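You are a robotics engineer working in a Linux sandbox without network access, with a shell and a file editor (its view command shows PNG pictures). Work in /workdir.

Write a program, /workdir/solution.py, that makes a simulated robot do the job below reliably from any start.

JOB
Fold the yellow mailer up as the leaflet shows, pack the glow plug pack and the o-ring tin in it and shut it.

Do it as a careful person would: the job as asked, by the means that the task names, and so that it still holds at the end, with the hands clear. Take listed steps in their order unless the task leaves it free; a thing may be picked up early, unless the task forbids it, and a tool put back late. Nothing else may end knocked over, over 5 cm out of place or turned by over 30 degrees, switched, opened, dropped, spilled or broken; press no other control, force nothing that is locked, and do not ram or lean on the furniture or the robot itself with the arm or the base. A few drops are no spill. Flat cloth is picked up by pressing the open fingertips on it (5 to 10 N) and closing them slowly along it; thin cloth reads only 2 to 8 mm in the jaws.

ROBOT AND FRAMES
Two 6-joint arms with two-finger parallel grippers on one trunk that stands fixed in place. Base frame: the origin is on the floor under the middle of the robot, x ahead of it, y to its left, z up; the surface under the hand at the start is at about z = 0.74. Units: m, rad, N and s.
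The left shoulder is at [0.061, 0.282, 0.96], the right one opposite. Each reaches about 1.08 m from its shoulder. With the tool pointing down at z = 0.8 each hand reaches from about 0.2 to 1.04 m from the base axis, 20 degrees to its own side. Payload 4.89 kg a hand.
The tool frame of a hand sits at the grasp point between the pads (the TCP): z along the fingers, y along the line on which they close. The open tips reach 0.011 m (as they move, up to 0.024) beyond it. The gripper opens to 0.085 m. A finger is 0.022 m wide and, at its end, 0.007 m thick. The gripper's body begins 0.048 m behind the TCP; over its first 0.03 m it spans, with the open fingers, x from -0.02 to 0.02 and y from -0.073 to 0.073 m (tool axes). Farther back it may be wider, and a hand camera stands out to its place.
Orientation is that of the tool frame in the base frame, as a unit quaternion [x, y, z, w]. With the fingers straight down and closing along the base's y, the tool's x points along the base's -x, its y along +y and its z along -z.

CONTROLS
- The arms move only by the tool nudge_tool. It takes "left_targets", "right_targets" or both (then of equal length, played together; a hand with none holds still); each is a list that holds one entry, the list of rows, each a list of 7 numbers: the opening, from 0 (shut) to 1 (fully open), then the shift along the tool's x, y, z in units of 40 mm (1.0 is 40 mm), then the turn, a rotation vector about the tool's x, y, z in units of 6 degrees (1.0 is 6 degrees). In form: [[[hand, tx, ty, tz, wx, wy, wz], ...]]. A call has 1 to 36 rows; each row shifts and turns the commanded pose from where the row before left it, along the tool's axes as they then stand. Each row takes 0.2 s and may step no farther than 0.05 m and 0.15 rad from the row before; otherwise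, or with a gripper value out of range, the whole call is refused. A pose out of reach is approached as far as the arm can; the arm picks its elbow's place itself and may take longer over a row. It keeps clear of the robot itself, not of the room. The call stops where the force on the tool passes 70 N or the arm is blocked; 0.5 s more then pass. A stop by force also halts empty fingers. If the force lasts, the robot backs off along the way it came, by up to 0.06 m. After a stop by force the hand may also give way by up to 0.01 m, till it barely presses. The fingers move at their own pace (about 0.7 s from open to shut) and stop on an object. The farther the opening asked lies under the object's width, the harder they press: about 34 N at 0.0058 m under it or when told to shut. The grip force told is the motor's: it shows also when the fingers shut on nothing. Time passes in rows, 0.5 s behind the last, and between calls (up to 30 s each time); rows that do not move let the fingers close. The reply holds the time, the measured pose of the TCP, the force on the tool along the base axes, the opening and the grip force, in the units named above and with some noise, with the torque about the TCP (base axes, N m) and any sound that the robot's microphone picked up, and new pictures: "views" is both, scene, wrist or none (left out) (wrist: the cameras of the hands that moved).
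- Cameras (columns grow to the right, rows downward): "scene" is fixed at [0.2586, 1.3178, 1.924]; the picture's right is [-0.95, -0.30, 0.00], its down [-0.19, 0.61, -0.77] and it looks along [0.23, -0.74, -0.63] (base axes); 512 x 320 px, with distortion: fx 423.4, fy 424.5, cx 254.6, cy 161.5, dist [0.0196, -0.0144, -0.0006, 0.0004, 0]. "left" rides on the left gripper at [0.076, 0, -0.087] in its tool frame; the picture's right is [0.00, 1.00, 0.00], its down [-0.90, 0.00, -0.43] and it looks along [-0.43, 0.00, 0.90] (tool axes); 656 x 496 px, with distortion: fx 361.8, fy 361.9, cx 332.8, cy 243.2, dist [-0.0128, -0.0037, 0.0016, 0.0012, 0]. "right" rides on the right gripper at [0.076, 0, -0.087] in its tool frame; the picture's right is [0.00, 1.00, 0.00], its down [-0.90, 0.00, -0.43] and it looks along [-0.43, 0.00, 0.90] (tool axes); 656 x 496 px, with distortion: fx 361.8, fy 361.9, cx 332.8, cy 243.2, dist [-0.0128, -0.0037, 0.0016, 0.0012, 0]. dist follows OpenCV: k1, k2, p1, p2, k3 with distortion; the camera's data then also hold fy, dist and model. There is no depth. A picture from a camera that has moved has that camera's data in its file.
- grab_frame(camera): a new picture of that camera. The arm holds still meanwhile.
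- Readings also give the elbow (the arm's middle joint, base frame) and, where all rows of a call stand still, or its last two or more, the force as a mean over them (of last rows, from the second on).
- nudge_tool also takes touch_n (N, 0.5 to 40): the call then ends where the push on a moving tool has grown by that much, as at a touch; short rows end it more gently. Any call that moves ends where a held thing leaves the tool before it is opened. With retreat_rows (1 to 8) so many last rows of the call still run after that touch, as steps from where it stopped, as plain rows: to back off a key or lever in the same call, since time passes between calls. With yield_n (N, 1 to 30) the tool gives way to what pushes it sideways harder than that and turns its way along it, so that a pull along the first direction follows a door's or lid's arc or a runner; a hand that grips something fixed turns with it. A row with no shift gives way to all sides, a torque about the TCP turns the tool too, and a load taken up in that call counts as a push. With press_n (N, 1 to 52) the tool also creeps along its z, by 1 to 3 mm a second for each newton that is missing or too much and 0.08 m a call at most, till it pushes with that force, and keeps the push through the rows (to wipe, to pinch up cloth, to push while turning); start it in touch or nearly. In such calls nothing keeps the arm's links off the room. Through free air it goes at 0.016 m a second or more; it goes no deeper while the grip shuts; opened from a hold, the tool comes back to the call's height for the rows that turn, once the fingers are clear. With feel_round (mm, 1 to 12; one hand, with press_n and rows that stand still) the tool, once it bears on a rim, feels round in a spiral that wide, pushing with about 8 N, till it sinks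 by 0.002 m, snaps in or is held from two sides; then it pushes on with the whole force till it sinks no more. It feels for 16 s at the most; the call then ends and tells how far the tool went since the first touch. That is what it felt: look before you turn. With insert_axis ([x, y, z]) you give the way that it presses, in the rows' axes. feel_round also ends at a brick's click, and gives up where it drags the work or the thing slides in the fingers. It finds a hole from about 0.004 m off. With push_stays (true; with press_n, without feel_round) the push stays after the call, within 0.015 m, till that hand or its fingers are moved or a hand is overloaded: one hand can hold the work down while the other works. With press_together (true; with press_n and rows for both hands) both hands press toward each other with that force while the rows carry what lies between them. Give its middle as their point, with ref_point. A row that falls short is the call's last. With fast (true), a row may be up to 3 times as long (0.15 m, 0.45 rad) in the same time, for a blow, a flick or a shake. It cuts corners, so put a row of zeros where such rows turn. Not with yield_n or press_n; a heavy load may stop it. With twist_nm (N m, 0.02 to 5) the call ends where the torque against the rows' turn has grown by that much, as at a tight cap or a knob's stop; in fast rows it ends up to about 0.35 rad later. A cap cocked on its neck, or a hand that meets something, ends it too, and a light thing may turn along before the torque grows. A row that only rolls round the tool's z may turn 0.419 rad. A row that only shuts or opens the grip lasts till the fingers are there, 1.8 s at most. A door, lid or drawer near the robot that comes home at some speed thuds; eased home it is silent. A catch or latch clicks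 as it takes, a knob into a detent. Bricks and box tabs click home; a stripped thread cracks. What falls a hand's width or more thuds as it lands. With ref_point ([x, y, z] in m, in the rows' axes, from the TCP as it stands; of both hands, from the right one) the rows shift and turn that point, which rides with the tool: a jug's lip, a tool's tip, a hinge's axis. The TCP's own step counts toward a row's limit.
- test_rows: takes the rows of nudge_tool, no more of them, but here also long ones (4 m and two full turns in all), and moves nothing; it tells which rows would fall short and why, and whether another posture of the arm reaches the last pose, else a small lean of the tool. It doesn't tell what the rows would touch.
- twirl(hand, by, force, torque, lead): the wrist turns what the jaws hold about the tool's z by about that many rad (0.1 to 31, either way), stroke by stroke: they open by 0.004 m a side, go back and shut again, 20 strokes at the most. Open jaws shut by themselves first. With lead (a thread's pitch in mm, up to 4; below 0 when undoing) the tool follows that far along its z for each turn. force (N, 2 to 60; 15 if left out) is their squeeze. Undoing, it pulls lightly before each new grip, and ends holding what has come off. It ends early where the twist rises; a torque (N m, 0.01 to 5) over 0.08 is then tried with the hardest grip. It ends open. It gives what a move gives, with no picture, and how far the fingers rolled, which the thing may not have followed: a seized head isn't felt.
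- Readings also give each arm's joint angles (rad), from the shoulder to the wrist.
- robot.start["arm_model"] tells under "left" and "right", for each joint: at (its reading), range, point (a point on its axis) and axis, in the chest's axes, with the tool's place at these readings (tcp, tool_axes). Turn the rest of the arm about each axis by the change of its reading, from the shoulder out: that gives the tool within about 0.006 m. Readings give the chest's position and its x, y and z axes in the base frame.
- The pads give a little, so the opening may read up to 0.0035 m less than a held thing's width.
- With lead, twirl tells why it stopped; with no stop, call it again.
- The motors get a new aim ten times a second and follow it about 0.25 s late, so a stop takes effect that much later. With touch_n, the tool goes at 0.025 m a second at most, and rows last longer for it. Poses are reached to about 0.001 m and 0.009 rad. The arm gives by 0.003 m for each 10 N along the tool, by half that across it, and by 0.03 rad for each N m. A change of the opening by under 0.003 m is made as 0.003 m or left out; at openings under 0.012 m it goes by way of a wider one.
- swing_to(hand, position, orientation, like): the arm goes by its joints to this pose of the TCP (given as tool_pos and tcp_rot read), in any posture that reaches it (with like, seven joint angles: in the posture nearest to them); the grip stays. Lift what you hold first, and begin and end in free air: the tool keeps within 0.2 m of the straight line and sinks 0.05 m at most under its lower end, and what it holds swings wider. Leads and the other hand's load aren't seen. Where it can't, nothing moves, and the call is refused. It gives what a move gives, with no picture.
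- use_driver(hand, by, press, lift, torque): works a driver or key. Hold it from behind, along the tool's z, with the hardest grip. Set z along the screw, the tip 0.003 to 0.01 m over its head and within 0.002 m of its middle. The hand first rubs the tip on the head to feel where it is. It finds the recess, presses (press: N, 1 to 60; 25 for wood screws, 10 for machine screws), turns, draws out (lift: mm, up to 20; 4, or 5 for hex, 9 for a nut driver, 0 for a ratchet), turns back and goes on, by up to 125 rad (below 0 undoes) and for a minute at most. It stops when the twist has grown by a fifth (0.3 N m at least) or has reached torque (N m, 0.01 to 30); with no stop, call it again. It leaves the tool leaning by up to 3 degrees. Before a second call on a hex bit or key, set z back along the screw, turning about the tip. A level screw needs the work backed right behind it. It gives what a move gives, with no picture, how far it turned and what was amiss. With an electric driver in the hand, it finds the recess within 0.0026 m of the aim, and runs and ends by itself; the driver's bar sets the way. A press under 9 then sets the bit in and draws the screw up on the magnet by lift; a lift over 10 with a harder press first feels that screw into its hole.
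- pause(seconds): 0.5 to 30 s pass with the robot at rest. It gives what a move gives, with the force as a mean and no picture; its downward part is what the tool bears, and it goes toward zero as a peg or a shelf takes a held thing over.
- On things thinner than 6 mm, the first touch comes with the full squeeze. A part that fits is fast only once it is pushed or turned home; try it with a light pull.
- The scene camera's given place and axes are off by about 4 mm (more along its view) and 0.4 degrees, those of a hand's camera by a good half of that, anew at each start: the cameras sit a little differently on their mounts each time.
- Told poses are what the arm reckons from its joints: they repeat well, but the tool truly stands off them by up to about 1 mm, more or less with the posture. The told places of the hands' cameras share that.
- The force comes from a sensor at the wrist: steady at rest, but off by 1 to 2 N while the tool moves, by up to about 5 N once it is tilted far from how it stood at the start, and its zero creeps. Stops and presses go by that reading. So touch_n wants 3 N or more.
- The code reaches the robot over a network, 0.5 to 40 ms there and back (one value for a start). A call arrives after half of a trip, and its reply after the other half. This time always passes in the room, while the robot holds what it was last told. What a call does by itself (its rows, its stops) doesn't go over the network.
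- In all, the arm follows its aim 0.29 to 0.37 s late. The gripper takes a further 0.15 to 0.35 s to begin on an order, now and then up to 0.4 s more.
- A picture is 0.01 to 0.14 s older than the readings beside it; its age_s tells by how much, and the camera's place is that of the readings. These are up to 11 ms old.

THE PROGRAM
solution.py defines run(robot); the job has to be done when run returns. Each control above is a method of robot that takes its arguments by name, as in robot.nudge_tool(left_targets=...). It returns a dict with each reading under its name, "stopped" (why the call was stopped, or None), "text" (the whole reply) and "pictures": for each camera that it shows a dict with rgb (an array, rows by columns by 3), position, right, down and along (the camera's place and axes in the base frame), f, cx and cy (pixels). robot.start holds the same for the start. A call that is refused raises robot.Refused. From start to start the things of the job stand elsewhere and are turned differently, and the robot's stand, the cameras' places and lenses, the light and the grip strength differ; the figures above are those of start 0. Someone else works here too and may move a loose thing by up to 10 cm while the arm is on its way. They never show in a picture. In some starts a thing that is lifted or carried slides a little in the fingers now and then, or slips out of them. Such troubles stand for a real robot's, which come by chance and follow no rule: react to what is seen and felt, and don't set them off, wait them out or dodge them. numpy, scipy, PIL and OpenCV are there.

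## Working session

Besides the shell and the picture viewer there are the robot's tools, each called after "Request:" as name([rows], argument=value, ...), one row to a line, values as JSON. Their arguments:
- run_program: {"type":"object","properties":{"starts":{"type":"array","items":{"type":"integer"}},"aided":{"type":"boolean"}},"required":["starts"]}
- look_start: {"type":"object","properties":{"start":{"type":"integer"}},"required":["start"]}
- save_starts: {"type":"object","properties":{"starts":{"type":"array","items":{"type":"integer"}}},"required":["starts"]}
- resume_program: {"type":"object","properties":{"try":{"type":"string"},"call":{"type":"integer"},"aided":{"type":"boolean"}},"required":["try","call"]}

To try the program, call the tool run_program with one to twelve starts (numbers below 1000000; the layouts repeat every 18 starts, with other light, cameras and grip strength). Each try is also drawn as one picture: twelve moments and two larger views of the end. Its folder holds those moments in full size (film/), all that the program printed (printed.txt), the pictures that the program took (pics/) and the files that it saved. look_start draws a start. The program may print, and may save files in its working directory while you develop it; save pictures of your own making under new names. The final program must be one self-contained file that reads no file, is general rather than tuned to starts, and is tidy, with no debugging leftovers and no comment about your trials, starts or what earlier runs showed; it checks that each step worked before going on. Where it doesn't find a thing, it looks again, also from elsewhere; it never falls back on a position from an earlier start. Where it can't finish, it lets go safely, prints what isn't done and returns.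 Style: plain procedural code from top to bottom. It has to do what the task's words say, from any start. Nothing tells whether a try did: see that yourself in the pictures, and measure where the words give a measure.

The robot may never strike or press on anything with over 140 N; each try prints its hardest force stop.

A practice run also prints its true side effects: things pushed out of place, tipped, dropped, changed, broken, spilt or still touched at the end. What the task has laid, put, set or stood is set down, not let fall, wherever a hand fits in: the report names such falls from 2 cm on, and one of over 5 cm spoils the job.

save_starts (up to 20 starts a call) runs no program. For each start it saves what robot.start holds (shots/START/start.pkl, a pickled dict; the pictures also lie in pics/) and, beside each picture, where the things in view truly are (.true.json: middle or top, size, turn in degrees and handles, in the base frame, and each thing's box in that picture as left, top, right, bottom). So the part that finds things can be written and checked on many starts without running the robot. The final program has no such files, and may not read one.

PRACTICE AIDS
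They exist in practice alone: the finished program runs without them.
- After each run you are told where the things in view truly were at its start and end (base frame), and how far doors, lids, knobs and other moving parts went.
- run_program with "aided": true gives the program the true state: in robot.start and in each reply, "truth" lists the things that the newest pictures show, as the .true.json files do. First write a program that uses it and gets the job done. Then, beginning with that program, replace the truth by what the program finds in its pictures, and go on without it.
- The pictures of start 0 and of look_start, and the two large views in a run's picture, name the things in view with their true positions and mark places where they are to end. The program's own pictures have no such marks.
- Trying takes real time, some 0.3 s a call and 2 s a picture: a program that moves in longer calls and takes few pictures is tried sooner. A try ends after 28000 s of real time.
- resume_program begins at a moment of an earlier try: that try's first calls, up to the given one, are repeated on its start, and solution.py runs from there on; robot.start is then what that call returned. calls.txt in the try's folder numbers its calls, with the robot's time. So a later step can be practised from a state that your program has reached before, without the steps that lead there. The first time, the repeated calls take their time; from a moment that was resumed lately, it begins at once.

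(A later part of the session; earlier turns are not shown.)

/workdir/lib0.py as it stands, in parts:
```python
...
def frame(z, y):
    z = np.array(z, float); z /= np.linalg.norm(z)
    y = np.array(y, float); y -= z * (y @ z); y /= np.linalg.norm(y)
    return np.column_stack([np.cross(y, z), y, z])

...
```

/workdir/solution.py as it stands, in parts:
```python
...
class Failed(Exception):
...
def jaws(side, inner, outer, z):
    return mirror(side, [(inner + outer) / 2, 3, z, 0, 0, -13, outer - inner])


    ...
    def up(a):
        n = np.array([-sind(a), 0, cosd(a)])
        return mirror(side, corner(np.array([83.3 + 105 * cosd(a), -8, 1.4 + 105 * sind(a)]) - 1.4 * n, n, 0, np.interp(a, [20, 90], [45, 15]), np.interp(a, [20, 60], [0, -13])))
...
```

View /workdir/tmp/a.png

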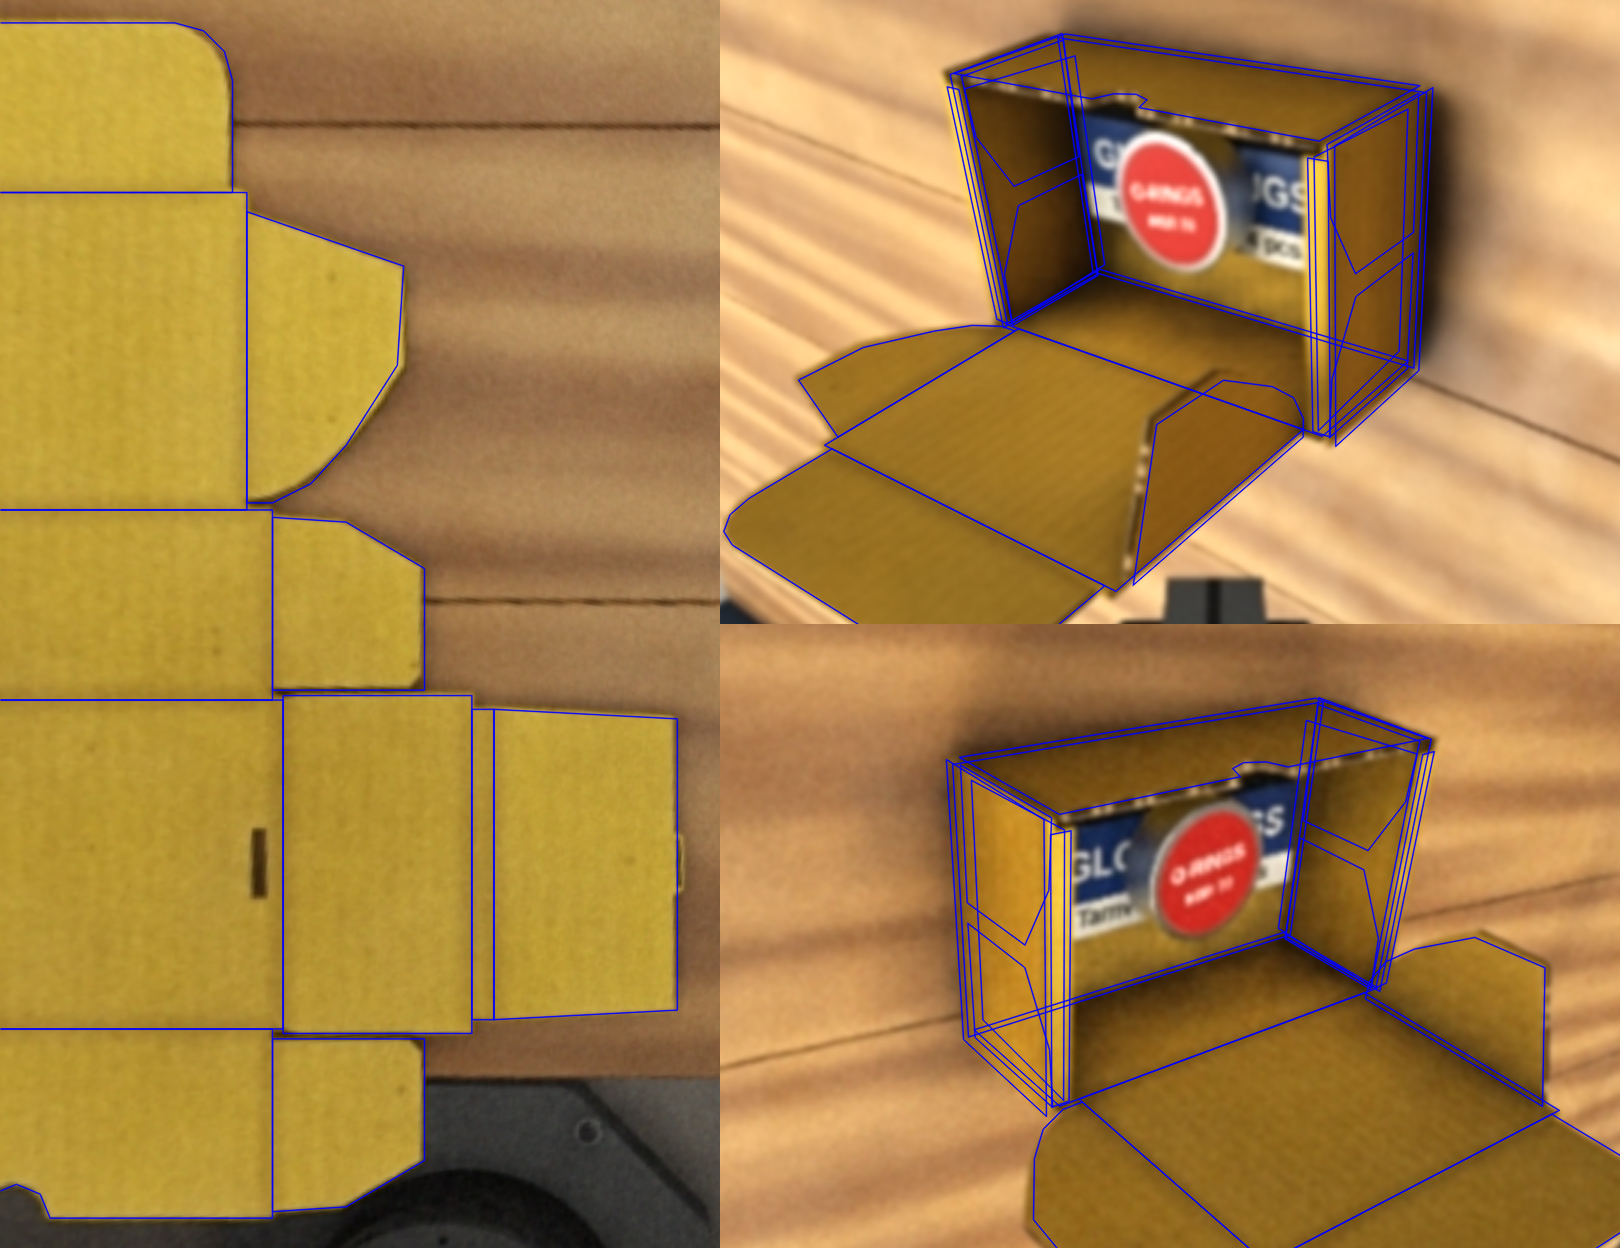

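```bash
cd /workdir && mkdir -p old && cp core.py see.py ops.py dev.py main.py old/ && cat > core.py <<'EOF'
"""Fold the yellow mailer, pack the glow plug pack and the o-ring tin in it, and shut it.

Lengths are in mm and angles in degrees. Moves are written in a work frame, mostly the mailer's: its origin lies on the
table under the middle of the box's floor, X runs to the right, Y toward the lid and Z up. Side -1 is left, +1 is right.
A waypoint is [X, Y, Z, roll, lean_x, lean_y, gap]: the point between the fingertips, the turn of the hand about the
vertical (at 0 the jaws close along X and the camera is toward -Y), the lean of its body toward X and Y, and the opening.
"""
import re

import cv2
import numpy as np
from scipy.spatial.transform import Rotation
from scipy.stats import siegelslopes

HANDS = ('left', 'right')
TABLE = 740.0
UP = np.array([0, 0, 1.0])
ITEMS = {'glow plug pack': ('blue', 118, 42), 'o-ring tin': ('red', 54, 54)}

# What the program knows as it goes: readings, commanded poses, the work frame and the estimate of the mailer.
S = {}


class Slip(Exception):
    """A move did not go as planned; the step can be tried again."""


class Failed(Exception):
    """The job cannot be finished."""


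# ---------------------------------------------------------------- geometry

def sind(angle):
    return np.sin(np.radians(angle))


def cosd(angle):
    return np.cos(np.radians(angle))


def atand(y, x):
    return np.degrees(np.arctan2(y, x))


def wrap(angle):
    return (angle + 180) % 360 - 180


def turn(vector):
    return Rotation.from_rotvec(np.radians(np.array(vector, float))).as_matrix()


def hand(side):
    return 'right' if side > 0 else 'left'


def set_frame(x, y, yaw):
    S.update(origin=np.array([x, y, TABLE]), yaw=yaw, axes=turn([0, 0, yaw]))


def robot_frame():
    set_frame(0, 0, -90)


def mailer_frame():
    set_frame(S['est']['x'], S['est']['y'], S['est']['yaw'])


def in_frame(place):
    """A place (x, y, direction) of the base frame in the work frame."""
    return np.array([*S['axes'][:2, :2].T @ (np.array(place[:2]) - S['origin'][:2]), place[2] - S['yaw']])


def finger_reach(gap):
    """How far the fingertips stand beyond the TCP."""
    return np.interp(gap, [0, 8, 17, 34, 51, 68, 85], [23.9, 24.6, 24.6, 23.3, 20.9, 16.9, 11.1])


def attitude(roll, lean_x, lean_y):
    return turn([-lean_y, lean_x, 0]) @ turn([0, 0, roll]) @ np.array([[0, -1, 0], [-1, 0, 0], [0, 0, -1.0]])


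def to_pose(way):
    """A waypoint as the TCP's position and axes in the base frame, and the gap."""
    axes = S['axes'] @ attitude(*way[3:6])
    return S['origin'] + S['axes'] @ np.array(way[:3], float) - axes[:, 2] * finger_reach(way[6]), axes, way[6]


def to_way(position, axes, gap):
    local = S['axes'].T @ axes
    back = -local[:, 2]
    slant = np.hypot(*back[:2])
    lean = atand(slant, back[2]) * back[:2] / max(slant, 1e-9)
    lens = turn([lean[1], -lean[0], 0]) @ local[:, 0]
    tip = S['axes'].T @ (position + axes[:, 2] * finger_reach(gap) - S['origin'])
    return np.array([*tip, atand(lens[0], -lens[1]), *lean, gap])


def moved(way, step):
    return np.array(way, float) + [*step, 0, 0, 0, 0]


def mirror(side, way):
    """A waypoint that is written for the right side, on this side."""
    return np.array(way, float) * [side, 1, 1, side, side, 1, 1]


def touching(point, normal, roll, lean_x, lean_y, gap=0):
    """The waypoint at which the part of the fingertips that leads along the normal lies at the point."""
    corners = np.array([[a * x, b * (gap / 2 + y), z] for x, y, z in ((11, 6.2, 0), (7, 12.5, -5.5))
                        for a in (1, -1) for b in (1, -1)]) @ attitude(roll, lean_x, lean_y).T
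    lead = corners @ normal
    return np.array([*(point - corners[lead > lead.max() - 0.05].mean(0)), roll, lean_x, lean_y, gap])


# ---------------------------------------------------------------- moving

def call(control, **arguments):
    reply = getattr(S['robot'], control)(**arguments)
    note(reply)  #dev
    if control != 'grab_frame':
        S['reply'] = reply
        S['clicks'] += 'click' in str(reply.get('heard'))
    return reply


def measured(h):
    return 1000 * np.array(S['reply'][h + '_tool_pos'], float), Rotation.from_quat(S['reply'][h + '_tcp_rot']).as_matrix()


def force(h):
    return S['axes'].T @ np.array(S['reply'][h + '_contact_force'], float)


def width(h):
    return 1000 * S['reply'][h + '_width']


def aim(h):
    """The waypoint that a hand was last told to go to."""
    return to_way(*S['told'][h], S['gap'][h])


def where(h):
    return to_way(*measured(h), S['gap'][h])


def settle(*hands):
    """In free air: take the commanded pose from the readings."""
    for h in hands:
        S['told'][h] = measured(h)


def play(poses, **options):
    """Run through a list of poses for each hand that moves. Raises Slip where something stops the move."""
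    done, total = 0, len(next(iter(poses.values())))
    while done < total:
        part = {h: line[done:done + 36] for h, line in poses.items()}
        rows = {h + '_targets': [[[b[2] / 85, *(a[1].T @ (b[0] - a[0]) / 40),
                                   *(Rotation.from_matrix(a[1].T @ b[1]).as_rotvec(degrees=True) / 6)]
                                  for a, b in zip([S['told'][h]] + line, line)]] for h, line in part.items()}
        why = call('nudge_tool', **rows, **options)['stopped']
        row = re.search(r'row (\d+)', why or '')
        count = int(np.clip(int(row[1]) if row else 36, 1, min(36, total - done)))
        for h, line in part.items():
            position, axes, S['gap'][h] = line[count - 1]
            if why:
                position, read = measured(h)
                axes = axes if Rotation.from_matrix(axes.T @ read).magnitude() < 0.015 else read
            S['told'][h] = position, axes
        # Card that slides between the jaws is reported as a lost load; that matters only while an item is carried.
        if why and (S['carrying'] or 'left the tool' not in why):
            raise Slip(why)
        done += max(count - 1, 1) if why else count


def move(ways, step=35, **options):
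    """Take one or both hands through their waypoints, by at most step mm a row."""
    here = {h: aim(h) for h in ways}
    poses = {h: [] for h in ways}
    for goals in zip(*ways.values()):
        goals = dict(zip(ways, np.array(goals, float)))
        rows = 1
        for h in ways:
            change = goals[h] - here[h]
            lean = np.hypot(change[4], change[5])
            rows = max(rows, int(np.ceil(max((np.linalg.norm(change[:3]) + 0.4 * lean) / step, (lean + abs(change[3])) / 7.5))))
        for h in ways:
            poses[h] += [to_pose(here[h] + (goals[h] - here[h]) * i / rows) for i in range(1, rows + 1)]
        here = goals
    play(poses, **options)


def go(h, *ways, **options):
    move({h: ways}, **options)


def both(way):
    move({hand(side): [mirror(side, way)] for side in (-1, 1)})


def shift(h, by, **options):
    go(h, moved(aim(h), by), **options)


def stand(h, gap, rows=3, **options):
    """Keep the TCP still while the fingers go to this gap."""
    S['gap'][h] = gap
    call('nudge_tool', **{h + '_targets': [[[gap / 85, 0, 0, 0, 0, 0, 0]] * rows]}, **options)


def press_on(h, point, roll, lean_x, lean_y, newton, approach):
    """Hold the work down at a point with the shut fingertips, until this hand is moved again."""
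    way = touching(point + 4 * UP, -UP, roll, lean_x, lean_y)
    go(h, moved(way, (0, 0, approach)))
    go(h, way, touch_n=15)
    stand(h, 0, 8, press_n=newton, push_stays=True, insert_axis=list(S['told'][h][1].T @ -UP))
    if where(h)[2] < way[2] - 12:
        raise Slip('there was nothing to hold down')


def lift_off(h):
    shift(h, (0, 0, 30), step=15)
    settle(h)


def pinch(h, above, around, shut, thickness):
    """Come down around a wall of card and shut the jaws on it."""
    go(h, above)
    go(h, around, touch_n=10)
    go(h, shut, shut, step=1)
    stand(h, 0)
    if abs(width(h) - thickness) > 1.5 + 0.15 * thickness:
        raise Slip(f'the jaws missed the card ({width(h):.1f} mm)')


def let_go(h, gap, back=90):
    """Take the load off a hand, open it and draw it back along its axis."""
    shift(h, (0, 0, where(h)[2] - aim(h)[2]))
    stand(h, gap, 4)
    shift(h, -back * S['axes'].T @ S['told'][h][1][:, 2])
    settle(h)


def withdraw():
    """Free both hands from whatever they are doing and raise them."""
    S['carrying'] = False
    for h in HANDS:
        try:
            if where(h)[2] < 225:
                let_go(h, min(max(width(h) + 12, 30), 85))
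                shift(h, (0, 0, max(260 - aim(h)[2], 0)))
        except Slip:
            settle(h)
EOF
cat > see.py <<'EOF'


# ---------------------------------------------------------------- pictures

# What the shut fingers hide in a hand's picture, in focal lengths from its middle.
FINGERS = [(-0.11, 0.04), (0.11, 0.04), (0.19, 0.25), (0.34, 0.25), (1.0, 0.62), (1.0, 1.0),
           (-1.0, 1.0), (-1.0, 0.68), (-0.34, 0.25), (-0.19, 0.25)]

# Maps of the table have cells of this size; GRID holds each cell's x and y in the base frame.
CELL = 2.5
GRID = np.stack(np.meshgrid(np.arange(250, 1250, CELL), np.arange(-750, 750, CELL), indexing='ij'), -1)


def prepare(h, picture):
    """A picture as layers of colour classes, with its camera."""
    rgb = cv2.GaussianBlur(picture['rgb'].astype(np.float32), (0, 0), 0.7)
    log = np.log(rgb + 2)
    red_green, green_blue = log[..., 0] - log[..., 1], log[..., 1] - log[..., 2]
    yellow = np.minimum(green_blue - 1.3 * np.maximum(red_green, 0), 1.0) * np.clip(rgb[..., 1] / 20, 0, 1)
    card = yellow > 0.55
    clear = np.ones(card.shape, np.uint8)
    cv2.fillPoly(clear, [(np.array(FINGERS) * picture['f'] + [picture['cx'], picture['cy']]).astype(np.int32)], 0)
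    return dict(
        pic=picture, rgb=rgb,  #dev
        hand=h, yellow=yellow, card=card, clear=clear, shade=log[..., 1],
        wood=~card & (red_green + green_blue > 0.45) & (red_green > 0.08) & (green_blue > np.maximum(0.2, 0.5 * red_green)),
        red=(red_green > 0.45) & (green_blue < 0.4 * red_green) & (rgb[..., 0] > 45),
        blue=(red_green + green_blue < -0.4) & (rgb[..., 2] > 45),
        at=1000 * np.array(picture['position']),
        axes=np.array([picture['right'], picture['down'], picture['along']], float).T,
        lens=(picture['f'], picture.get('fy', picture['f']), picture['cx'], picture['cy'], *picture.get('dist', [0] * 5)))


def take(*hands):
    return [prepare(h, call('grab_frame', camera=h)['pictures'][h]) for h in hands]


def camera(shot, est):
    """Place and axes of a picture's camera, corrected for how it sits on its mount."""
    mount = np.array([est[shot['hand'], i] for i in range(6)])
    return shot['at'] + shot['axes'] @ mount[:3], shot['axes'] @ turn(mount[3:])


def project(shot, est, points):
    at, axes = camera(shot, est)
    local = (points - at) @ axes
    depth = np.maximum(local[..., 2], 1)
    x, y = np.clip(local[..., 0] / depth, -2, 2), np.clip(local[..., 1] / depth, -2, 2)
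    fx, fy, cx, cy, k1, k2, p1, p2, k3 = shot['lens']
    r2 = x * x + y * y
    bend = 1 + r2 * (k1 + r2 * (k2 + r2 * k3))
    return np.stack([fx * (x * bend + 2 * p1 * x * y + p2 * (r2 + 2 * x * x)) + cx,
                     fy * (y * bend + p1 * (r2 + 2 * y * y) + 2 * p2 * x * y) + cy], -1)


def sample(layer, pixels):
    pixels = pixels.astype(np.float32)
    return cv2.remap(layer.astype(np.float32), pixels[..., 0], pixels[..., 1], cv2.INTER_LINEAR)


def from_above(shot, height, *layers):
    """Layers of a picture as maps of a level plane at this height over the table."""
    pixels = project(shot, S['est'], np.dstack([GRID, np.full(GRID.shape[:2], S['est']['z'] + height)]))
    return [sample(shot[layer], pixels) for layer in layers]


def to_cells(points):
    """Column and row in a map for points (x, y)."""
    return np.round((np.asarray(points)[..., 1::-1] - GRID[0, 0, ::-1]) / CELL).astype(np.int32)


def disc(radius):
    size = 2 * int(radius / CELL) + 1
    return cv2.getStructuringElement(cv2.MORPH_ELLIPSE, (size, size))


def distance_to(mask):
    return CELL * np.minimum(cv2.distanceTransform((mask == 0).astype(np.uint8), cv2.DIST_L2, 5), 1000)


def table_maps(shots):
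    """The shares of the pictures that show card and bare wood in each cell, and where anything was seen."""
    card, wood, seen = np.zeros((3, *GRID.shape[:2]), np.float32)
    for shot in shots:
        is_card, is_wood, clear = from_above(shot, 0, 'card', 'wood', 'clear')
        card, wood, seen = card + is_card * clear, wood + is_wood * clear, seen + clear
    return card / np.maximum(seen, 0.5), wood / np.maximum(seen, 0.5), seen > 0.9


def find_edge(shots):
    """The table's front edge: its x at y = 0 and its direction toward the right. None where it is not seen."""
    card, wood, seen = table_maps(shots)
    top = cv2.morphologyEx((card + wood > 0.5).astype(np.uint8), cv2.MORPH_OPEN, disc(12))
    count, labels, stats, _ = cv2.connectedComponentsWithStats(top)
    if count < 2:
        return None
    first = np.argmax(labels == 1 + np.argmax(stats[1:, cv2.CC_STAT_AREA]), 0)
    column = np.arange(len(first))
    good = (first > 4) & seen[first - 4, column] & (wood[np.minimum(first + 3, len(wood) - 1), column] > 0.5)
    x, y = GRID[first[good], column[good]].T
    if len(x) < 80:
        return None
    slope, offset = siegelslopes(x - CELL / 2, y)
    return (offset, atand(-1, -slope)) if np.sum(np.abs(x - offset - slope * y) < 5) > 60 else None


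def find_item(name, shots, top=17):
    """Middle (x, y) and direction of an item whose top is that high over the table. None where it is not seen."""
    colour, length, breadth = ITEMS[name]
    least, found = 22, None
    for shot in shots:
        tint, card, wood = [layer > 0.5 for layer in from_above(shot, top, colour, 'card', 'wood')]
        away = distance_to(cv2.morphologyEx(tint.astype(np.uint8), cv2.MORPH_OPEN, np.ones((2, 2))))
        around = cv2.blur((card | wood).astype(np.float32), (int(130 / CELL),) * 2)
        # Print and glare hide parts of the colour, so the item is what lies near it and is neither wood nor card.
        for margin in (6, 20, 0.6 * length):
            body = ((away < margin) & ~card & ~wood).astype(np.uint8)
            body = cv2.morphologyEx(cv2.morphologyEx(body, cv2.MORPH_CLOSE, disc(3)), cv2.MORPH_OPEN, disc(8))
            for contour in cv2.findContours(body, cv2.RETR_EXTERNAL, cv2.CHAIN_APPROX_NONE)[0]:
                corners = cv2.boxPoints(cv2.minAreaRect(contour))[:, ::-1] * CELL + GRID[0, 0]
                short, long = sorted((corners[1] - corners[0], corners[2] - corners[1]), key=np.linalg.norm)
                misfit = abs(np.linalg.norm(long) + 1 - length) + abs(np.linalg.norm(short) + 1 - breadth)
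                column, row = to_cells(corners.mean(0))
                if misfit < least and away[row, column] < 20 and around[row, column] > 0.3:
                    least, found = misfit, np.array([*corners.mean(0), atand(long[1], long[0])])
    return found


# ---------------------------------------------------------------- the model of the mailer

def make_panels():
    """For each panel: its parent, a point on its crease, the crease's direction, and its outline in the flat blank."""
    def whole(half):
        return half + [(-x, y) for x, y in half[::-1]]

    panels = {
        'base': (None, (0, 0), (1, 0), whole([(83.3, -51.4), (83.3, 51.4)])),
        'front': ('base', (0, -51.4), (-1, 0), whole([(0.1, -100), (7.4, -103), (10.5, -110.5), (80, -110.5), (80, -51.4)])),
        'back': ('base', (0, 51.4), (1, 0), whole([(80, 51.4), (80, 110.8)])),
        'lid': ('back', (0, 110.8), (1, 0), whole([(72, 110.8), (72, 210)])),
        'flap': ('lid', (0, 210), (1, 0), whole([(67.5, 210), (67.5, 245), (65, 254), (58.5, 260.5), (49.5, 263)]))}
    ear = [(80, 54.5), (127.5, 54.5), (127.5, 92.5), (103, 107), (80, 108.5)]
    wing = [(72, 113.5), (80, 114), (92, 119.5), (103.5, 131), (121, 155), (121, 187), (72, 204)]
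    for side in (-1, 1):
        for name, parent, crease, outline in (
                ('front ear', 'front', 80, [(x, -y) for x, y in ear]),
                ('back ear', 'back', 80, ear),
                ('wing', 'lid', 72, wing),
                ('wall', 'base', 83.3, [(83.3, -52.8), (142.3, -52.8), (142.3, 52.8), (83.3, 52.8)]),
                ('top', ('wall', side), 142.3, [(142.3, -48.5), (149.2, -48.5), (149.2, 48.5), (142.3, 48.5)]),
                ('inner', ('top', side), 149.2, [(149.2, -48.5), (206.5, -45.5), (206.5, 45.5), (149.2, 48.5)])):
            panels[name, side] = (parent, (side * crease, 0), (0, -side), [(side * x, y) for x, y in outline])
    return panels


def make_rim():
    """Points every few mm along all outlines, the way out of the panel at each, and that panel's number."""
    points, outward, owner = [], [], []
    for number, panel in enumerate(PANELS.values()):
        outline = np.array(panel[3], np.float32)
        sense = np.sign(cv2.contourArea(outline, True))
        for a, b in zip(outline, np.roll(outline, -1, 0)):
            length = np.linalg.norm(b - a)
            for along in np.arange(4, length - 3, 5):
                points.append([*(a + (b - a) * along / length), 0])
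                outward.append([sense * (b[1] - a[1]) / length, sense * (a[0] - b[0]) / length, 0])
                owner.append(number)
    return np.array(points, float), np.array(outward, float), np.array(owner)


PANELS = make_panels()
RIM, OUTWARD, OWNER = make_rim()
MOUNTS = {(h, i): 2 if i < 3 else 0.25 for h in HANDS for i in range(6)}


def first_estimate():
    """An estimate holds the mailer's pose, each crease's angle, the cameras' mounts and how far blur widens an outline."""
    return {**dict.fromkeys([*PANELS, *MOUNTS, 'x', 'y', 'yaw', 'blur'], 0.0), 'z': TABLE}


def placed(est):
    """The turn and shift that take each panel from the flat blank to its place in the base frame."""
    places = {}
    for name, (parent, point, direction, _) in PANELS.items():
        if parent is None:
            places[name] = turn([0, 0, est['yaw']]), np.array([est['x'], est['y'], est['z'] + 1.4])
        else:
            axes, offset = places[parent]
            fold, point = turn(np.array([*direction, 0]) * est[name]), np.array([*point, 0])
            places[name] = axes @ fold, offset + axes @ (point - fold @ point)
    return places


def rim_in_base(places, points, owner):
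    axes, offset = [np.array(part)[owner] for part in zip(*places.values())]
    return np.einsum('nij,nj->ni', axes, points) + offset


def outline_matches(shot, est, span):
    """Rim points on the model's silhouette, each with the place within span pixels where the yellow ends in the picture."""
    places = placed(est)
    faces = np.array([1.4 * np.sign((shot['at'] - offset) @ axes[:, 2]) for axes, offset in places.values()])
    mask = np.zeros(shot['card'].shape, np.uint8)
    for panel, face, (axes, offset) in zip(PANELS.values(), faces, places.values()):
        corners = project(shot, est, np.array([(x, y, face) for x, y in panel[3]]) @ axes.T + offset)
        cv2.fillPoly(mask, [np.round(16 * corners).astype(np.int32)], 1, shift=4)
    mask = cv2.morphologyEx(mask, cv2.MORPH_CLOSE, np.ones((3, 3)))

    points = RIM + faces[OWNER, None] * UP
    pixel, outer, along = [project(shot, est, rim_in_base(places, points + step, OWNER))
                           for step in (0, OUTWARD, np.cross(UP, OUTWARD))]
    normal = (along - pixel)[:, ::-1] * [1, -1]
    normal *= (np.sign(np.sum(normal * (outer - pixel), 1)) / np.maximum(np.linalg.norm(normal, axis=1), 1e-9))[:, None]

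    def across(layer, steps):
        return sample(layer, pixel[:, None] + normal[:, None] * np.array(steps, float)[:, None])

    on_rim = (across(mask, (2.5, 4, 6)).max(1) < 0.1) & (across(mask, (-2, -4)).min(1) > 0.9)
    on_rim &= across(shot['clear'], (-span - 2, 0, span + 2)).min(1) > 0.9
    steps = np.arange(-span - 2, span + 2.1, 0.5)
    yellow = across(shot['yellow'], steps)
    fall, steps = (yellow[:, :-6] - yellow[:, 6:]) * (yellow[:, :-6] > 0.5), steps[3:-3]
    peak = np.argmax(fall * (1 - 0.3 * np.abs(steps) / span), 1)
    height = fall[np.arange(len(peak)), peak]
    weight = np.clip(fall - 0.5 * height[:, None], 0, None) * (np.abs(steps - steps[peak, None]) < 2.1)
    goal = pixel + normal * ((weight * steps).sum(1) / np.maximum(weight.sum(1), 1e-6))[:, None]
    chosen = on_rim & (height > 0.2)
    return points[chosen], OWNER[chosen], normal[chosen], goal[chosen], on_rim.sum()


def fit(shots, est, spread, spans=(14, 8, 4, 3)):
    """Fit the values named in spread to the outlines, each held to its old value by that much.

    Gives the new estimate and the share of the outline that agrees with it.
    """
    names, sigma = list(spread), np.array(list(spread.values()), float)
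    old = np.array([est[name] for name in names], float)

    def with_values(values):
        return {**est, **dict(zip(names, values))}

    def errors(values, matches):
        trial = with_values(values)
        places = placed(trial)
        return trial['blur'] + np.concatenate([np.sum((project(shot, trial, rim_in_base(places, points, owner)) - goal) * normal, 1)
                                               for shot, (points, owner, normal, goal, _) in zip(shots, matches)])

    values = old
    for span in spans:
        matches = [outline_matches(shot, with_values(values), span) for shot in shots]
        error = errors(values, matches)
        slopes = np.array([errors(values + 0.05 * unit, matches) - error for unit in np.eye(len(names))]).T / 0.05
        change = np.zeros(len(names))
        for _ in range(6):
            weighted = slopes.T * 0.25 / (1 + ((error + slopes @ change) / (span / 5)) ** 2)
            change = np.linalg.solve(weighted @ slopes + np.diag(sigma ** -2), (old - values) / sigma ** 2 - weighted @ error)
        values = values + change
    return with_values(values), np.sum(np.abs(error + slopes @ change) < 1.6) / max(sum(match[4] for match in matches), 60)


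def mismatch(shot, est):
    """How badly the model explains a picture: yellow where it has none or the reverse, and uneven shade within a panel."""
    card, clear, shade = shot['card'][::2, ::2], shot['clear'][::2, ::2] > 0, shot['shade'][::2, ::2]
    at, view = camera(shot, est)
    fx, fy, cx, cy = shot['lens'][:4]
    labels, nearness = np.zeros(card.shape, np.uint8), np.zeros(card.shape)
    for label, (name, (axes, offset)) in enumerate(placed(est).items(), 1):
        mask = np.zeros_like(labels)
        corners = project(shot, est, np.array(PANELS[name][3]) @ axes[:, :2].T + offset)
        cv2.fillPoly(mask, [np.round(8 * corners).astype(np.int32)], 1, shift=4)
        v, u = np.nonzero(mask)
        plane = axes[:, 2] @ view / ((offset - at) @ axes[:, 2] + 1e-6)
        near = plane[0] * (2 * u - cx) / fx + plane[1] * (2 * v - cy) / fy + plane[2]
        shown = near > nearness[v, u]
        labels[v[shown], u[shown]], nearness[v[shown], u[shown]] = label, near[shown]
    inside = (labels > 0) & card & clear
    owner, shade = labels[inside], shade[inside]
    means = np.bincount(owner, shade, 1) / np.maximum(np.bincount(owner, minlength=1), 1)
    return np.sum(((labels > 0) != card) & clear) + 0.8 * np.minimum(((shade - means[owner]) / 0.45) ** 2, 1).sum()


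def scan(shots, est, name, values):
    """The estimate with one value changed to what explains the pictures best."""
    step = values[1] - values[0]
    for _ in range(2):
        best = min(values, key=lambda value: sum(mismatch(shot, {**est, name: value}) for shot in shots))
        values = best + step * np.array([0, -0.25, 0.25, -0.5, 0.5])
    return {**est, name: best}


def find_blank(shots):
    """The estimate for the flat blank, wherever it lies. None where it is not seen."""
    card, _, seen = table_maps(shots)
    evidence = cv2.resize((2 * card - 1) * seen, None, fx=0.5, fy=0.5, interpolation=cv2.INTER_AREA).astype(np.float32)
    half = int(280 / (2 * CELL))
    evidence = cv2.copyMakeBorder(evidence, half, half, half, half, cv2.BORDER_CONSTANT)
    best, rough = 0.45, None
    for yaw in range(-180, 180, 4):
        shape = np.zeros((2 * half + 1, 2 * half + 1), np.uint8)
        for panel in PANELS.values():
            cells = (np.array(panel[3]) @ turn([0, 0, yaw])[:2, :2].T)[:, ::-1] / (2 * CELL) + half
            cv2.fillPoly(shape, [np.round(cells).astype(np.int32)], 1)
        pattern = (2.0 * shape - cv2.dilate(shape, disc(8))).astype(np.float32)
        _, score, _, (column, row) = cv2.minMaxLoc(cv2.matchTemplate(evidence, pattern / np.abs(pattern).sum(), cv2.TM_CCORR))
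        if score > best:
            x, y = GRID[2 * row, 2 * column] + CELL / 2
            best, rough = score, dict(x=x, y=y, yaw=yaw)
    if rough is None:
        return None
    est, agree = fit(shots, {**S['est'], **rough}, dict(x=30, y=30, yaw=10))
    return est if agree > 0.3 else None


def measure(shots, est, parts):
    """Fit the mailer, starting from an estimate that is about right but for the angles of these parts."""
    spread = dict(x=20, y=20, yaw=8, lid=3, flap=3, front=4, back=5)
    spread.update({name: 4 for name in PANELS if name[0] in ('wing', 'front ear', 'back ear')})
    if max(est['wall', -1], est['wall', 1]) > 84:
        spread.update(front=0.7, back=0.7)
    est, agree = fit(shots, est, spread)
    for _ in range(2):
        before = est
        for name in parts:
            est = scan(shots, est, name, np.arange(-6, 101 if name in ('lid', 'back') else 127, 6.0))
        est, agree = fit(shots, est, {name: sigma for name, sigma in spread.items() if name not in parts})
        if all(abs(est[name] - before[name]) < 8 for name in parts):
            break
    return est, agree
EOF
cat > dev.py <<'EOF'


# ---- development aids
np.set_printoptions(suppress=True, precision=1)
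NAMES = {'front wall': 'front', 'back wall': 'back', 'lid': 'lid', 'tuck flap': 'flap'}
for sd, n in ((-1, 'left'), (1, 'right')):
    NAMES.update({f'{n} front ear': ('front ear', sd), f'{n} back ear': ('back ear', sd), f'{n} lid wing': ('wing', sd),
                  f'{n} outer wall': ('wall', sd), f'{n} wall top': ('top', sd), f'{n} inner wall': ('inner', sd)})


def note(st):
    S['calls'] = S.get('calls', 0) + 1
    if st.get('truth'):
        S['T'] = {t['name'].replace('yellow mailer ', ''): t for t in st['truth']}
        S['ALL'] = {**S.get('ALL', {}), **S['T']}
    if st.get('stopped') and 'as was asked' not in st['stopped']: say('stopped:', st['stopped'][:90])
    if st.get('heard'): say('heard', st['heard'])


def say(*a):
    with open('log.txt', 'a') as f: print(f"[{S.get('calls', 0)}]", *a, file=f)


def short(k):
    return k if isinstance(k, str) else 'lr'[k[1] > 0] + ''.join(w[0] for w in k[0].split()) + k[0][1] * (k[0][0] == 'w')


def show(tag, *hs):
    T = S.get('T', {})
    say(tag, *[f"{h[0]}:{np.round(where(h)[:3]).astype(int)} F{force(h)} w{width(h):.1f}" for h in hs],
        *[f"{short(k)}={T[n]['now']:.0f}" for n, k in NAMES.items() if n in T and 1.5 < abs(T[n]['now']) and abs(T[n]['now'] - 90) > 3])


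def keep(tag, shots):
    import pickle
    S['kept'] = S.get('kept', 0) + 1
    small = [dict(hand=s['hand'], pic={**s['pic'], 'rgb': cv2.imencode('.png', s['pic']['rgb'])[1]}) for s in shots]
    pickle.dump(dict(tag=tag, shots=small, truth=S.get('ALL', {}), est=S['est'], call=S['calls']), open(f"k{S['kept']:02d}_{tag.replace(' ', '_')}.pkl", 'wb'))


def compare(tag, parts=()):
    A, e = S.get('ALL', {}), S['est']
    m = A.get('yellow mailer')
    true = {k: A[n]['now'] for n, k in NAMES.items() if n in A}
    say(f"{tag} {e['x']:.0f} {e['y']:.0f} {e['yaw']:.0f}", *[f"{short(k)}={e[k]:.0f}/{true.get(k, -1):.0f}" for k in parts],
        np.array([e['x'] - 1000 * m['centre'][0], e['y'] - 1000 * m['centre'][1], wrap(e['yaw'] - m['yaw']), e['z'] - 740]) if m else '')
EOF
cat > ops.py <<'EOF'


# ---------------------------------------------------------------- looking

# Places to look from: over the whole table (robot's frame), and at the mailer (about its middle). All for the right hand.
OVERVIEWS = ([230, 640, 420, 0, 0, 8, 0], [230, 640, 420, 0, 0, -12, 0], [420, 680, 380, 0, -8, 0, 0], [150, 560, 420, 0, 0, 12, 0])
CLOSE_VIEWS = ([190, -70, 250, 0, 38, -13, 0], [170, -60, 340, 0, 26, -8, 0], [230, -10, 300, 0, 35, 0, 0])
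TURNED_VIEWS = ([130, 60, 280, 85, 5, 0, 0], [190, 40, 280, -85, 25, 0, 0])


def search(what, find, least=1):
    """Look over the table from one place after another until find makes something of the pictures."""
    robot_frame()
    shots = []
    for count, way in enumerate(OVERVIEWS, 1):
        both(way)
        shots += take(*HANDS)
        found = find(shots) if count >= least else None
        if found is not None:
            return found, shots
    keep('lost', shots)  #dev
    raise Failed(f'the {what} was not found')


def search_item(name):
    return search(name, lambda shots: find_item(name, shots))[0]


def calibrate():
    """Find how the cameras sit on the hands from the flat blank, seen from six sides."""
    for needed in (0.75, 0.65, 0.45):
        set_frame(S['est']['x'], S['est']['y'], -90)
        shots = []
        for way in (*TURNED_VIEWS, CLOSE_VIEWS[0]):
            both(way)
            shots += take(*HANDS)
        est, agree = fit(shots, S['est'], dict(x=30, y=30, yaw=10, z=1, blur=0.5) | MOUNTS, spans=(14, 8, 5, 3, 3))
        keep('calibrate', shots)  #dev
        if agree > needed:
            S['est'] = est
            compare(f'calibrated {agree:.2f}')  #dev
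            return
        say('calibration failed', agree)  #dev
        S['est'], _ = search('mailer', find_blank)
    raise Failed('the blank does not look as it should')


def look(*parts):
    """Measure where the mailer stands and how far these parts are folded. Leaves the work frame on the mailer."""
    for way in CLOSE_VIEWS:
        set_frame(S['est']['x'], S['est']['y'], -90 + np.clip(wrap(S['est']['yaw'] + 90), -20, 20))
        both(way)
        shots = take(*HANDS)
        keep('look', shots)  #dev
        est, agree = measure(shots, S['est'], parts)
        if agree < 0.6:
            say('wide look', agree)  #dev
            rough = S['est']
            for scale in (3, 1, 0.5):
                for name, step in (('x', 6), ('y', 6), ('yaw', 2)):
                    rough = scan(shots, rough, name, rough[name] + scale * step * np.arange(-7, 8))
            for names in (parts, [name for name in PANELS if name != 'base']):
                if agree < 0.6:
                    est, agree = max((est, agree), measure(shots, rough, names), key=lambda result: result[1])
        if agree > 0.5:
            S['est'] = est
            mailer_frame()
            compare(f'look {agree:.2f}', parts)  #dev
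            return
    if S['est']['front'] > 20:
        raise Failed('the mailer does not look as it should')
    S['est'].update(dict.fromkeys(PANELS, 0.0))
    S['est'], _ = search('mailer', find_blank)
    mailer_frame()


# ---------------------------------------------------------------- the items

def holds_item(h):
    return S['reply'][h + '_gripper_force'] > 3 and width(h) > S['gap'][h] + 0.7


def pick_up(name):
    """Take an item by its middle and lift it just off the table. Gives the side of the hand that holds it."""
    place = S['items'].pop(name, None)
    if place is None:
        place = search_item(name)
    robot_frame()
    side = -1 if place[1] > 0 else 1
    h, (_, length, breadth) = hand(side), ITEMS[name]

    def over(z, gap=85):
        x, y, direction = in_frame(place)
        roll = 0 if length == breadth else aim(h)[3] + wrap(2 * (direction + 90 - aim(h)[3])) / 2
        return [x, y, z, roll if abs(roll) < 110 else wrap(roll + 180), 0, 0, gap]

    go(h, over(max(aim(h)[2], 280)))
    for z in (190, 60, 60, 60):
        go(h, over(z))
        shots = take(h)
        keep('item', shots)  #dev
        before, place = place, find_item(name, shots)
        if place is None:
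            raise Slip(f'the {name} is no longer there')
        if z == 60 and np.linalg.norm(place[:2] - before[:2]) < 8:
            break
    go(h, over(35, breadth + 26))
    go(h, over(7, breadth + 26), touch_n=6)
    go(h, *[over(7, breadth + 5)] * 3, *[over(7, breadth - 3)] * 4)
    say(name, place, f'grip {width(h):.1f}', S['reply'][h + '_gripper_force'])  #dev
    if not holds_item(h) or width(h) > breadth + 4:
        raise Slip(f'the jaws missed the {name}')
    S['carrying'] = True
    shift(h, (0, 0, 9), step=3)
    return side


def carry(h, *ways):
    go(h, *ways, step=25)
    if not holds_item(h):
        raise Slip('the item slipped out of the jaws')


def lower_item(h, z):
    """Go down to that height, or until something bears the item or the hand."""
    try:
        shift(h, (0, 0, z - aim(h)[2]), step=6, touch_n=3)
    except Slip:
        pass


def release_item(h, margin):
    S['carrying'] = False
    stand(h, S['gap'][h] + margin, 4)


def set_aside(name, spot):
    h = hand(pick_up(name))
    carry(h, [*in_frame([*spot, 0])[:2], *aim(h)[2:]])
    lower_item(h, 6)
    release_item(h, 22)
    S['items'][name] = np.array([*spot, aim(h)[3]])
    shift(h, (0, 0, 290))


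def turning_place(yaw):
    """Where the blank is turned: near the table's edge, but farther in while its lid hangs over."""
    return S['edge'] + 85 + 40 * max(sind(yaw), 0), 0, yaw


def clear_table():
    """Set the items aside that lie where the blank and the hands will go."""
    for _ in range(8):
        S['est'], shots = search('mailer', find_blank, least=2)
        keep('table', shots)  #dev
        compare('table')  #dev
        _, wood, _ = table_maps(shots)
        busy = (np.abs(GRID[..., 1]) < 300).astype(np.uint8)
        start = np.array([S['est']['x'], S['est']['y']])
        for x, y in np.linspace(start, turning_place(S['est']['yaw'])[:2], 8):
            for panel, (axes, offset) in zip(PANELS.values(), placed({**S['est'], 'x': x, 'y': y}).values()):
                cv2.fillPoly(busy, [to_cells(np.array(panel[3]) @ axes[:2, :2].T + offset[:2])], 1)
        room = distance_to(busy)
        all_clear = True
        for name, (_, length, breadth) in ITEMS.items():
            place = find_item(name, shots)
            S['items'][name] = place = search_item(name) if place is None else place
            radius = length / 2 + 4
            column, row = to_cells(place)
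            if room[row, column] > radius:
                continue
            all_clear = False
            bare = cv2.medianBlur((wood > 0.3).astype(np.uint8), 7)
            cv2.circle(bare, (int(column), int(row)), int((radius + 15) / CELL), 1, -1)
            good = (room > radius + 18) & (distance_to(bare == 0) > radius + 12) & (GRID[..., 1] * place[1] > 0)
            good &= (GRID[..., 0] > S['edge'] + radius + 30) & (GRID[..., 0] < S['edge'] + 330) & (np.linalg.norm(GRID, axis=2) < 980)
            if not good.any():
                raise Failed(f'there is no room to set the {name} aside')
            try:
                set_aside(name, GRID[good][np.argmin(np.linalg.norm(GRID[good] - place[:2], axis=1))])
            except Slip as slip:
                say('slip', slip)  #dev
                withdraw()
                break
        if all_clear:
            return
    raise Failed('the items could not be set aside')


def lay_in(name, spot, top):
    """Carry an item into the box and let it go over that spot, where its top will be that high."""
    side = pick_up(name)
    mailer_frame()
    h = hand(side)
    x, _, z, roll, _, _, gap = aim(h)
    # The hand leans forward to clear the upright lid; the pack's length runs across the box.
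    roll, lean = (0, -4) if name == 'o-ring tin' else (90 if roll > 0 else -90, -7)
    low, high = [side * 200, -10, z, roll, 0, 0, gap], [side * 200, -30, 88, roll, 0, lean, gap]
    above = [[spot[0], -30, 88, roll, 0, lean, gap], [*spot, 85, roll, 0, lean, gap]]
    carry(h, [side * max(abs(x), 220), -10, *aim(h)[2:]], low)
    carry(h, high, *above)
    lower_item(h, top - 11)
    show('down', h)  #dev
    if where(h)[2] > top + 8:
        carry(h, *above[::-1], high, moved(low, (0, 0, 15)))
        lower_item(h, 6)
        raise Slip(f'the {name} did not go into the box')
    release_item(h, 10)
    go(h, [*spot, 100, roll, 0, lean, gap + 10], [spot[0], -50, 130, roll, 0, lean, gap + 10], [side * 150, -70, 230, roll / 2, side * 15, lean, 0])


def item_in_box(name, top):
    """Where an item lies in the box, seen from above, as (X, Y, direction). None where it is not there."""
    for side, roll in ((-1, 0), (1, 90)):
        h = hand(side)
        mailer_frame()
        go(h, [0, -30, 240, roll, 0, -5, 85], [-roll / 2, -10 - roll / 4, 150, roll, 0, -8, 85])
        shots = take(h)
        keep('inside', shots)  #dev
        place = find_item(name, shots, top)
        go(h, [0, -40, 240, roll, 0, -5, 0], mirror(side, CLOSE_VIEWS[0]))
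        say(name, 'inside', None if place is None else in_frame(place))  #dev
        if place is not None and np.all(np.abs(in_frame(place)[:2]) < [70, 45]):
            return in_frame(place)
    return None


def slide_item(place, spot, top):
    """Move an item that lies in the box under a light press of the fingertips."""
    ways = [[x, y, top + 3, 0, 0, -8, 0] for x, y in np.linspace(place[:2], spot, 6)]
    go('left', moved(ways[0], (0, -25, 200)), moved(ways[0], (0, 0, 60)))
    go('left', ways[0], touch_n=6)
    go('left', *[ways[0]] * 4, *ways, press_n=5)
    lift_off('left')
    shift('left', (0, -30, 170))


def pack(name, spot, top, leeway):
    """Get an item to lie in the box within leeway (X, Y) of a spot. Gives where it lies."""
    place = None
    for _ in range(6):
        try:
            if place is None:
                lay_in(name, spot, top)
            else:
                slide_item(place, spot, top)
        except Slip as slip:
            say('slip', slip)  #dev
            withdraw()
        look()
        place = item_in_box(name, top)
        if place is not None and np.all(np.abs(place[:2] - spot) < leeway):
            return place
    raise Failed(f'the {name} is not in the box')


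# ---------------------------------------------------------------- bringing the blank to the table's edge

def drag(*poses):
    """Slide and turn the blank through these poses (x, y, yaw) under two hands that press on it."""
    robot_frame()
    path = np.array([[S['est'][key] for key in ('x', 'y', 'yaw')], *poses], float)
    middle = (path[0, 2] + path[-1, 2]) / 2

    def ways(*poses, z=7):
        return {hand(side): [[-y + side * 92 * cosd(yaw - middle), x + side * 92 * sind(yaw - middle), z, yaw - middle, 0, 0, 0]
                             for x, y, yaw in poses] for side in (-1, 1)}

    move(ways(path[0], z=250))
    move(ways(path[0], z=30))
    move(ways(path[0]), touch_n=10)
    move(ways(*[path[0]] * 5), press_n=10)
    steps = [pose for a, b in zip(path, path[1:])
             for pose in np.linspace(a, b, int(max(np.linalg.norm(b[:2] - a[:2]) / 12, abs(b[2] - a[2]) / 4)) + 3)[1:]]
    move(ways(*steps), press_n=10)
    move({h: [moved(aim(h), (0, 0, 30)), moved(aim(h), (0, 0, 240))] for h in HANDS})
    settle(*HANDS)


def position_blank(slack):
    """Bring the blank square to the table's front edge, so that its front wall hangs over."""
    x = S['edge'] + 58
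    for _ in range(14):
        est = S['est']
        off = wrap(S['square'] - est['yaw'])
        if abs(off) < slack / 2 and abs(est['x'] - x) < slack and abs(est['y']) < 4 * slack:
            mailer_frame()
            return
        try:
            if abs(off) < 30:
                drag((x, 0, est['yaw'] + off))
            else:
                drag(turning_place(est['yaw']), turning_place(est['yaw'] + np.clip(off, -70, 70)))
        except Slip as slip:
            say('slip', slip)  #dev
            withdraw()
        if est['back'] < 20:
            S['est'], _ = search('mailer', find_blank)
            compare('dragged')  #dev
        else:
            est.update(x=x, y=0, yaw=S['square'])
            look('back')
    raise Failed('the blank could not be brought to the edge of the table')


# ---------------------------------------------------------------- the front and back walls

def on_wall(end, x, angle, roll, lean_x, lean_y):
    """Fingertips on the outer face of the front (end -1) or back (+1) wall, which is raised by that angle."""
    normal = np.array([0, -end * sind(angle), cosd(angle)])
    point = np.array([x, end * (51.4 + 50 * cosd(angle)), 1.4 + 50 * sind(angle)])
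    return touching(point - 1.4 * normal, normal, roll, lean_x, lean_y)


def set_crease(end, way):
    """Push a wall on past upright until its ears meet the flat side walls, and let the crease set."""
    for angle in np.arange(132, 156, 2.5):
        go('right', way(angle), way(angle))
        if force('right') @ [0, end * sind(angle), -cosd(angle)] > 6:
            break
    call('pause', seconds=6)
    show(f'crease {angle}', 'right')  #dev


def raise_back_wall():
    def under_flap(angle):
        return np.array([45, 51.4 + 185 * cosd(angle), 185 * sind(angle), 0, 58, 0, 0])

    def way(angle):
        return on_wall(1, 15, angle, 90, 10, np.interp(angle, [60, 95, 130], [50, 35, 5]))

    def on_lid(x, angle, radius, lean_x, lean_y):
        return moved(on_wall(1, x, angle, 90, lean_x, lean_y), (radius - 50) * np.array([0, cosd(angle), sind(angle)]))

    flat = S['est']['back'] < 20
    if flat:
        position_blank(9)
    first = 7 if flat else min(S['est']['back'] - 13, 60)
    go('right', moved(under_flap(first), (110, 0, 80)), moved(under_flap(first), (70, 0, 0)))
    if flat:
        # Pressing the overhanging front wall down rocks the lid's end up, so that a finger gets under it.
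        go('left', [-30, -95, 60, -90, 0, 0, 0], [-30, -95, 6, -90, 0, 0, 0])
        shift('left', (0, 1, -16), step=3)
    go('right', under_flap(first), step=15)
    if flat:
        shift('left', (0, -1, 16), step=3)
    press_on('left', (-35, -22, 3), -40, -28, -46, 30, approach=40)
    go('right', *[under_flap(angle) for angle in np.linspace(first + 3, 100, 16)])
    go('right', on_lid(35, 100, 185, 15, 30), on_lid(25, 97, 120, 10, 33), way(95), step=15)
    go('right', way(105), way(115), way(125), step=6)
    set_crease(1, way)
    go('right', *[way(angle) for angle in (120, 105, 95, 85, 70, 60)], step=6)
    go('right', [30, 140, 60, 90, 10, 45, 0], [220, 130, 120, 90, 0, 0, 0])
    lift_off('left')
    go('left', [-80, -80, 110, -30, -30, -15, 0])
    S['est']['back'] = 78


def raise_front_wall():
    def way(angle):
        return on_wall(-1, 25, angle, np.interp(angle, [70, 125], [20, 0]), 20, np.interp(angle, [60, 120], [-30, -5]))

    if S['est']['front'] < 20:
        position_blank(14)
    go('right', [220, -100, 120, 0, 10, 0, 0], [25, -150, 40, 20, 20, -30, 0], [25, -130, -25, 20, 20, -30, 0])
    press_on('left', (-35, 15, 3), -10, -35, -8, 35, approach=70)
    go('right', [25, -100, -12, 20, 20, -30, 0], *[way(angle) for angle in range(20, 131, 10)], step=6)
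    set_crease(-1, way)
    go('right', *[way(angle) for angle in (115, 100, 85, 70, 60)], step=8)
    go('right', [25, -120, 100, 0, 10, 0, 0], [200, -100, 110, 0, 30, 0, 0])
    lift_off('left')
    go('left', [-60, -10, 110, -10, -30, -8, 0])
    S['est']['front'] = 82


# ---------------------------------------------------------------- ears and wings

def swing_in(side, end, crease, z, sweep):
    """Fold an ear or wing about its upright crease, far enough past square that it springs back to square.

    The sweep lists its angles with the finger's distance from the crease.
    """
    def way(angle, radius):
        normal = np.array([-sind(angle), -end * cosd(angle), 0])
        point = np.array([crease + radius * cosd(angle), end * (51.7 - radius * sind(angle)), z])
        return mirror(side, touching(point - 1.4 * normal, normal, 0, 50, 0))

    h, path = hand(side), [way(*stage) for stage in sweep]
    behind = moved(path[0], (0, end * 24, 0))
    go(h, moved(behind, (side * 70, 0, 45)), behind)
    go(h, *path, step=6)
    call('pause', seconds=5.5)
    show('swung', h)  #dev
    go(h, *path[-2:3:-1], step=8)
    go(h, mirror(side, [125, end * 21, z + 16, 0, 50, 0, 0]), mirror(side, [185, end * 21, z + 50, 0, 50, 0, 0]))


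def fold_ears(side):
    def on_front(y, z, gap):
        return mirror(side, [-42 - 0.36 * (z - 22), y, z, -90, -20, 0, gap])

    holder = hand(-side)
    pinch(holder, on_front(-55, 85, 45), on_front(-55, 22, 45), on_front(-51.4, 22, 0), 2.8)
    shift(holder, (0, 0, -1.5))
    for end, name in ((1, ('back ear', side)), (-1, ('front ear', side))):
        if S['est'][name] < EAR_FOLDED:
            swing_in(side, end, 80, 26, ((0, 36), (20, 36), (40, 36), (60, 36), (80, 36), (105, 28), (120, 32), (135, 37), (148, 38)))
            S['est'][name] = 83
    go(holder, on_front(-51.4, 22, 0), *[on_front(-54, 22, 45)] * 5)
    go(holder, on_front(-54, 110, 45))


def on_flap(side, angle, gap, up=0):
    """The pose of this side's hand on the tuck flap, which is bent forward by that angle while the lid stands upright."""
    axes = turn([angle, 0, 0]) @ turn([0, side * 20, 0]) @ attitude(side * 90, 0, 0)
    tip = np.array([0, 52, 160]) + turn([angle, 0, 0]) @ [side * 0.36 * up, 0, 12 + up]
    return S['origin'] + S['axes'] @ (tip - axes[:, 2] * finger_reach(gap)), S['axes'] @ axes, gap


def grip_flap(side):
    angle = max(S['est']['flap'], 0) if S['est']['flap'] > 10 else 0
    pinch(hand(side), *[to_way(*on_flap(side, angle, gap, up)) for gap, up in ((50, 65), (50, 0), (0, 0))], 2.8)
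    return angle


def fold_wing(side):
    grip_flap(-side)
    swing_in(side, 1, 72, 132, ((0, 40), (20, 40), (40, 40), (60, 40), (80, 40), (105, 32), (120, 36), (135, 39), (150, 40)))
    let_go(hand(-side), 50, 70)
    S['est']['wing', side] = 88


# ---------------------------------------------------------------- the side walls

def astride(side, inner, outer, z):
    """Jaws that straddle this side's wall, with their pads at these distances from the box's middle."""
    return mirror(side, [(inner + outer) / 2, 3, z, 0, 0, -13, outer - inner])


def grip_back_ear(side):
    """Hold the box by the back ear of this side, and stand the back wall upright with it."""
    def way(angle, up, gap, x):
        inboard = 24 + 0.36 * up
        return mirror(side, [x, 51.4 - inboard * sind(angle) + (16 + up) * cosd(angle),
                             1.4 + inboard * cosd(angle) + (16 + up) * sind(angle), 0, 0, 70 - angle, gap])

    h, angle = hand(side), S['est']['back']
    pinch(h, way(angle, 70, 34, 83), way(angle, 0, 34, 83), way(angle, 0, 0, 80), 2.8)
    go(h, *[way(upright, 0, 0, 80) for upright in np.linspace(angle, 88, 5)])
    shift(h, (0, 0, -5), step=2)


def grip_side_wall(side):
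    h = hand(side)
    pinch(h, astride(side, 62, 98, 80), astride(side, 62, 98, 22), astride(side, 80, 80, 22), 9.6)
    shift(h, (0, 0, -3))


def rock(side, angle):
    """With the other side's hand, tip the box about its far bottom edge so that this side rises."""
    h = hand(-side)
    position, axes = S['told'][h]
    pivot = S['origin'] + S['axes'] @ [-side * 83, 0, 0]
    turns = [turn(S['axes'][:, 1] * -side * angle * part) for part in np.linspace(0.2, 1, 5)]
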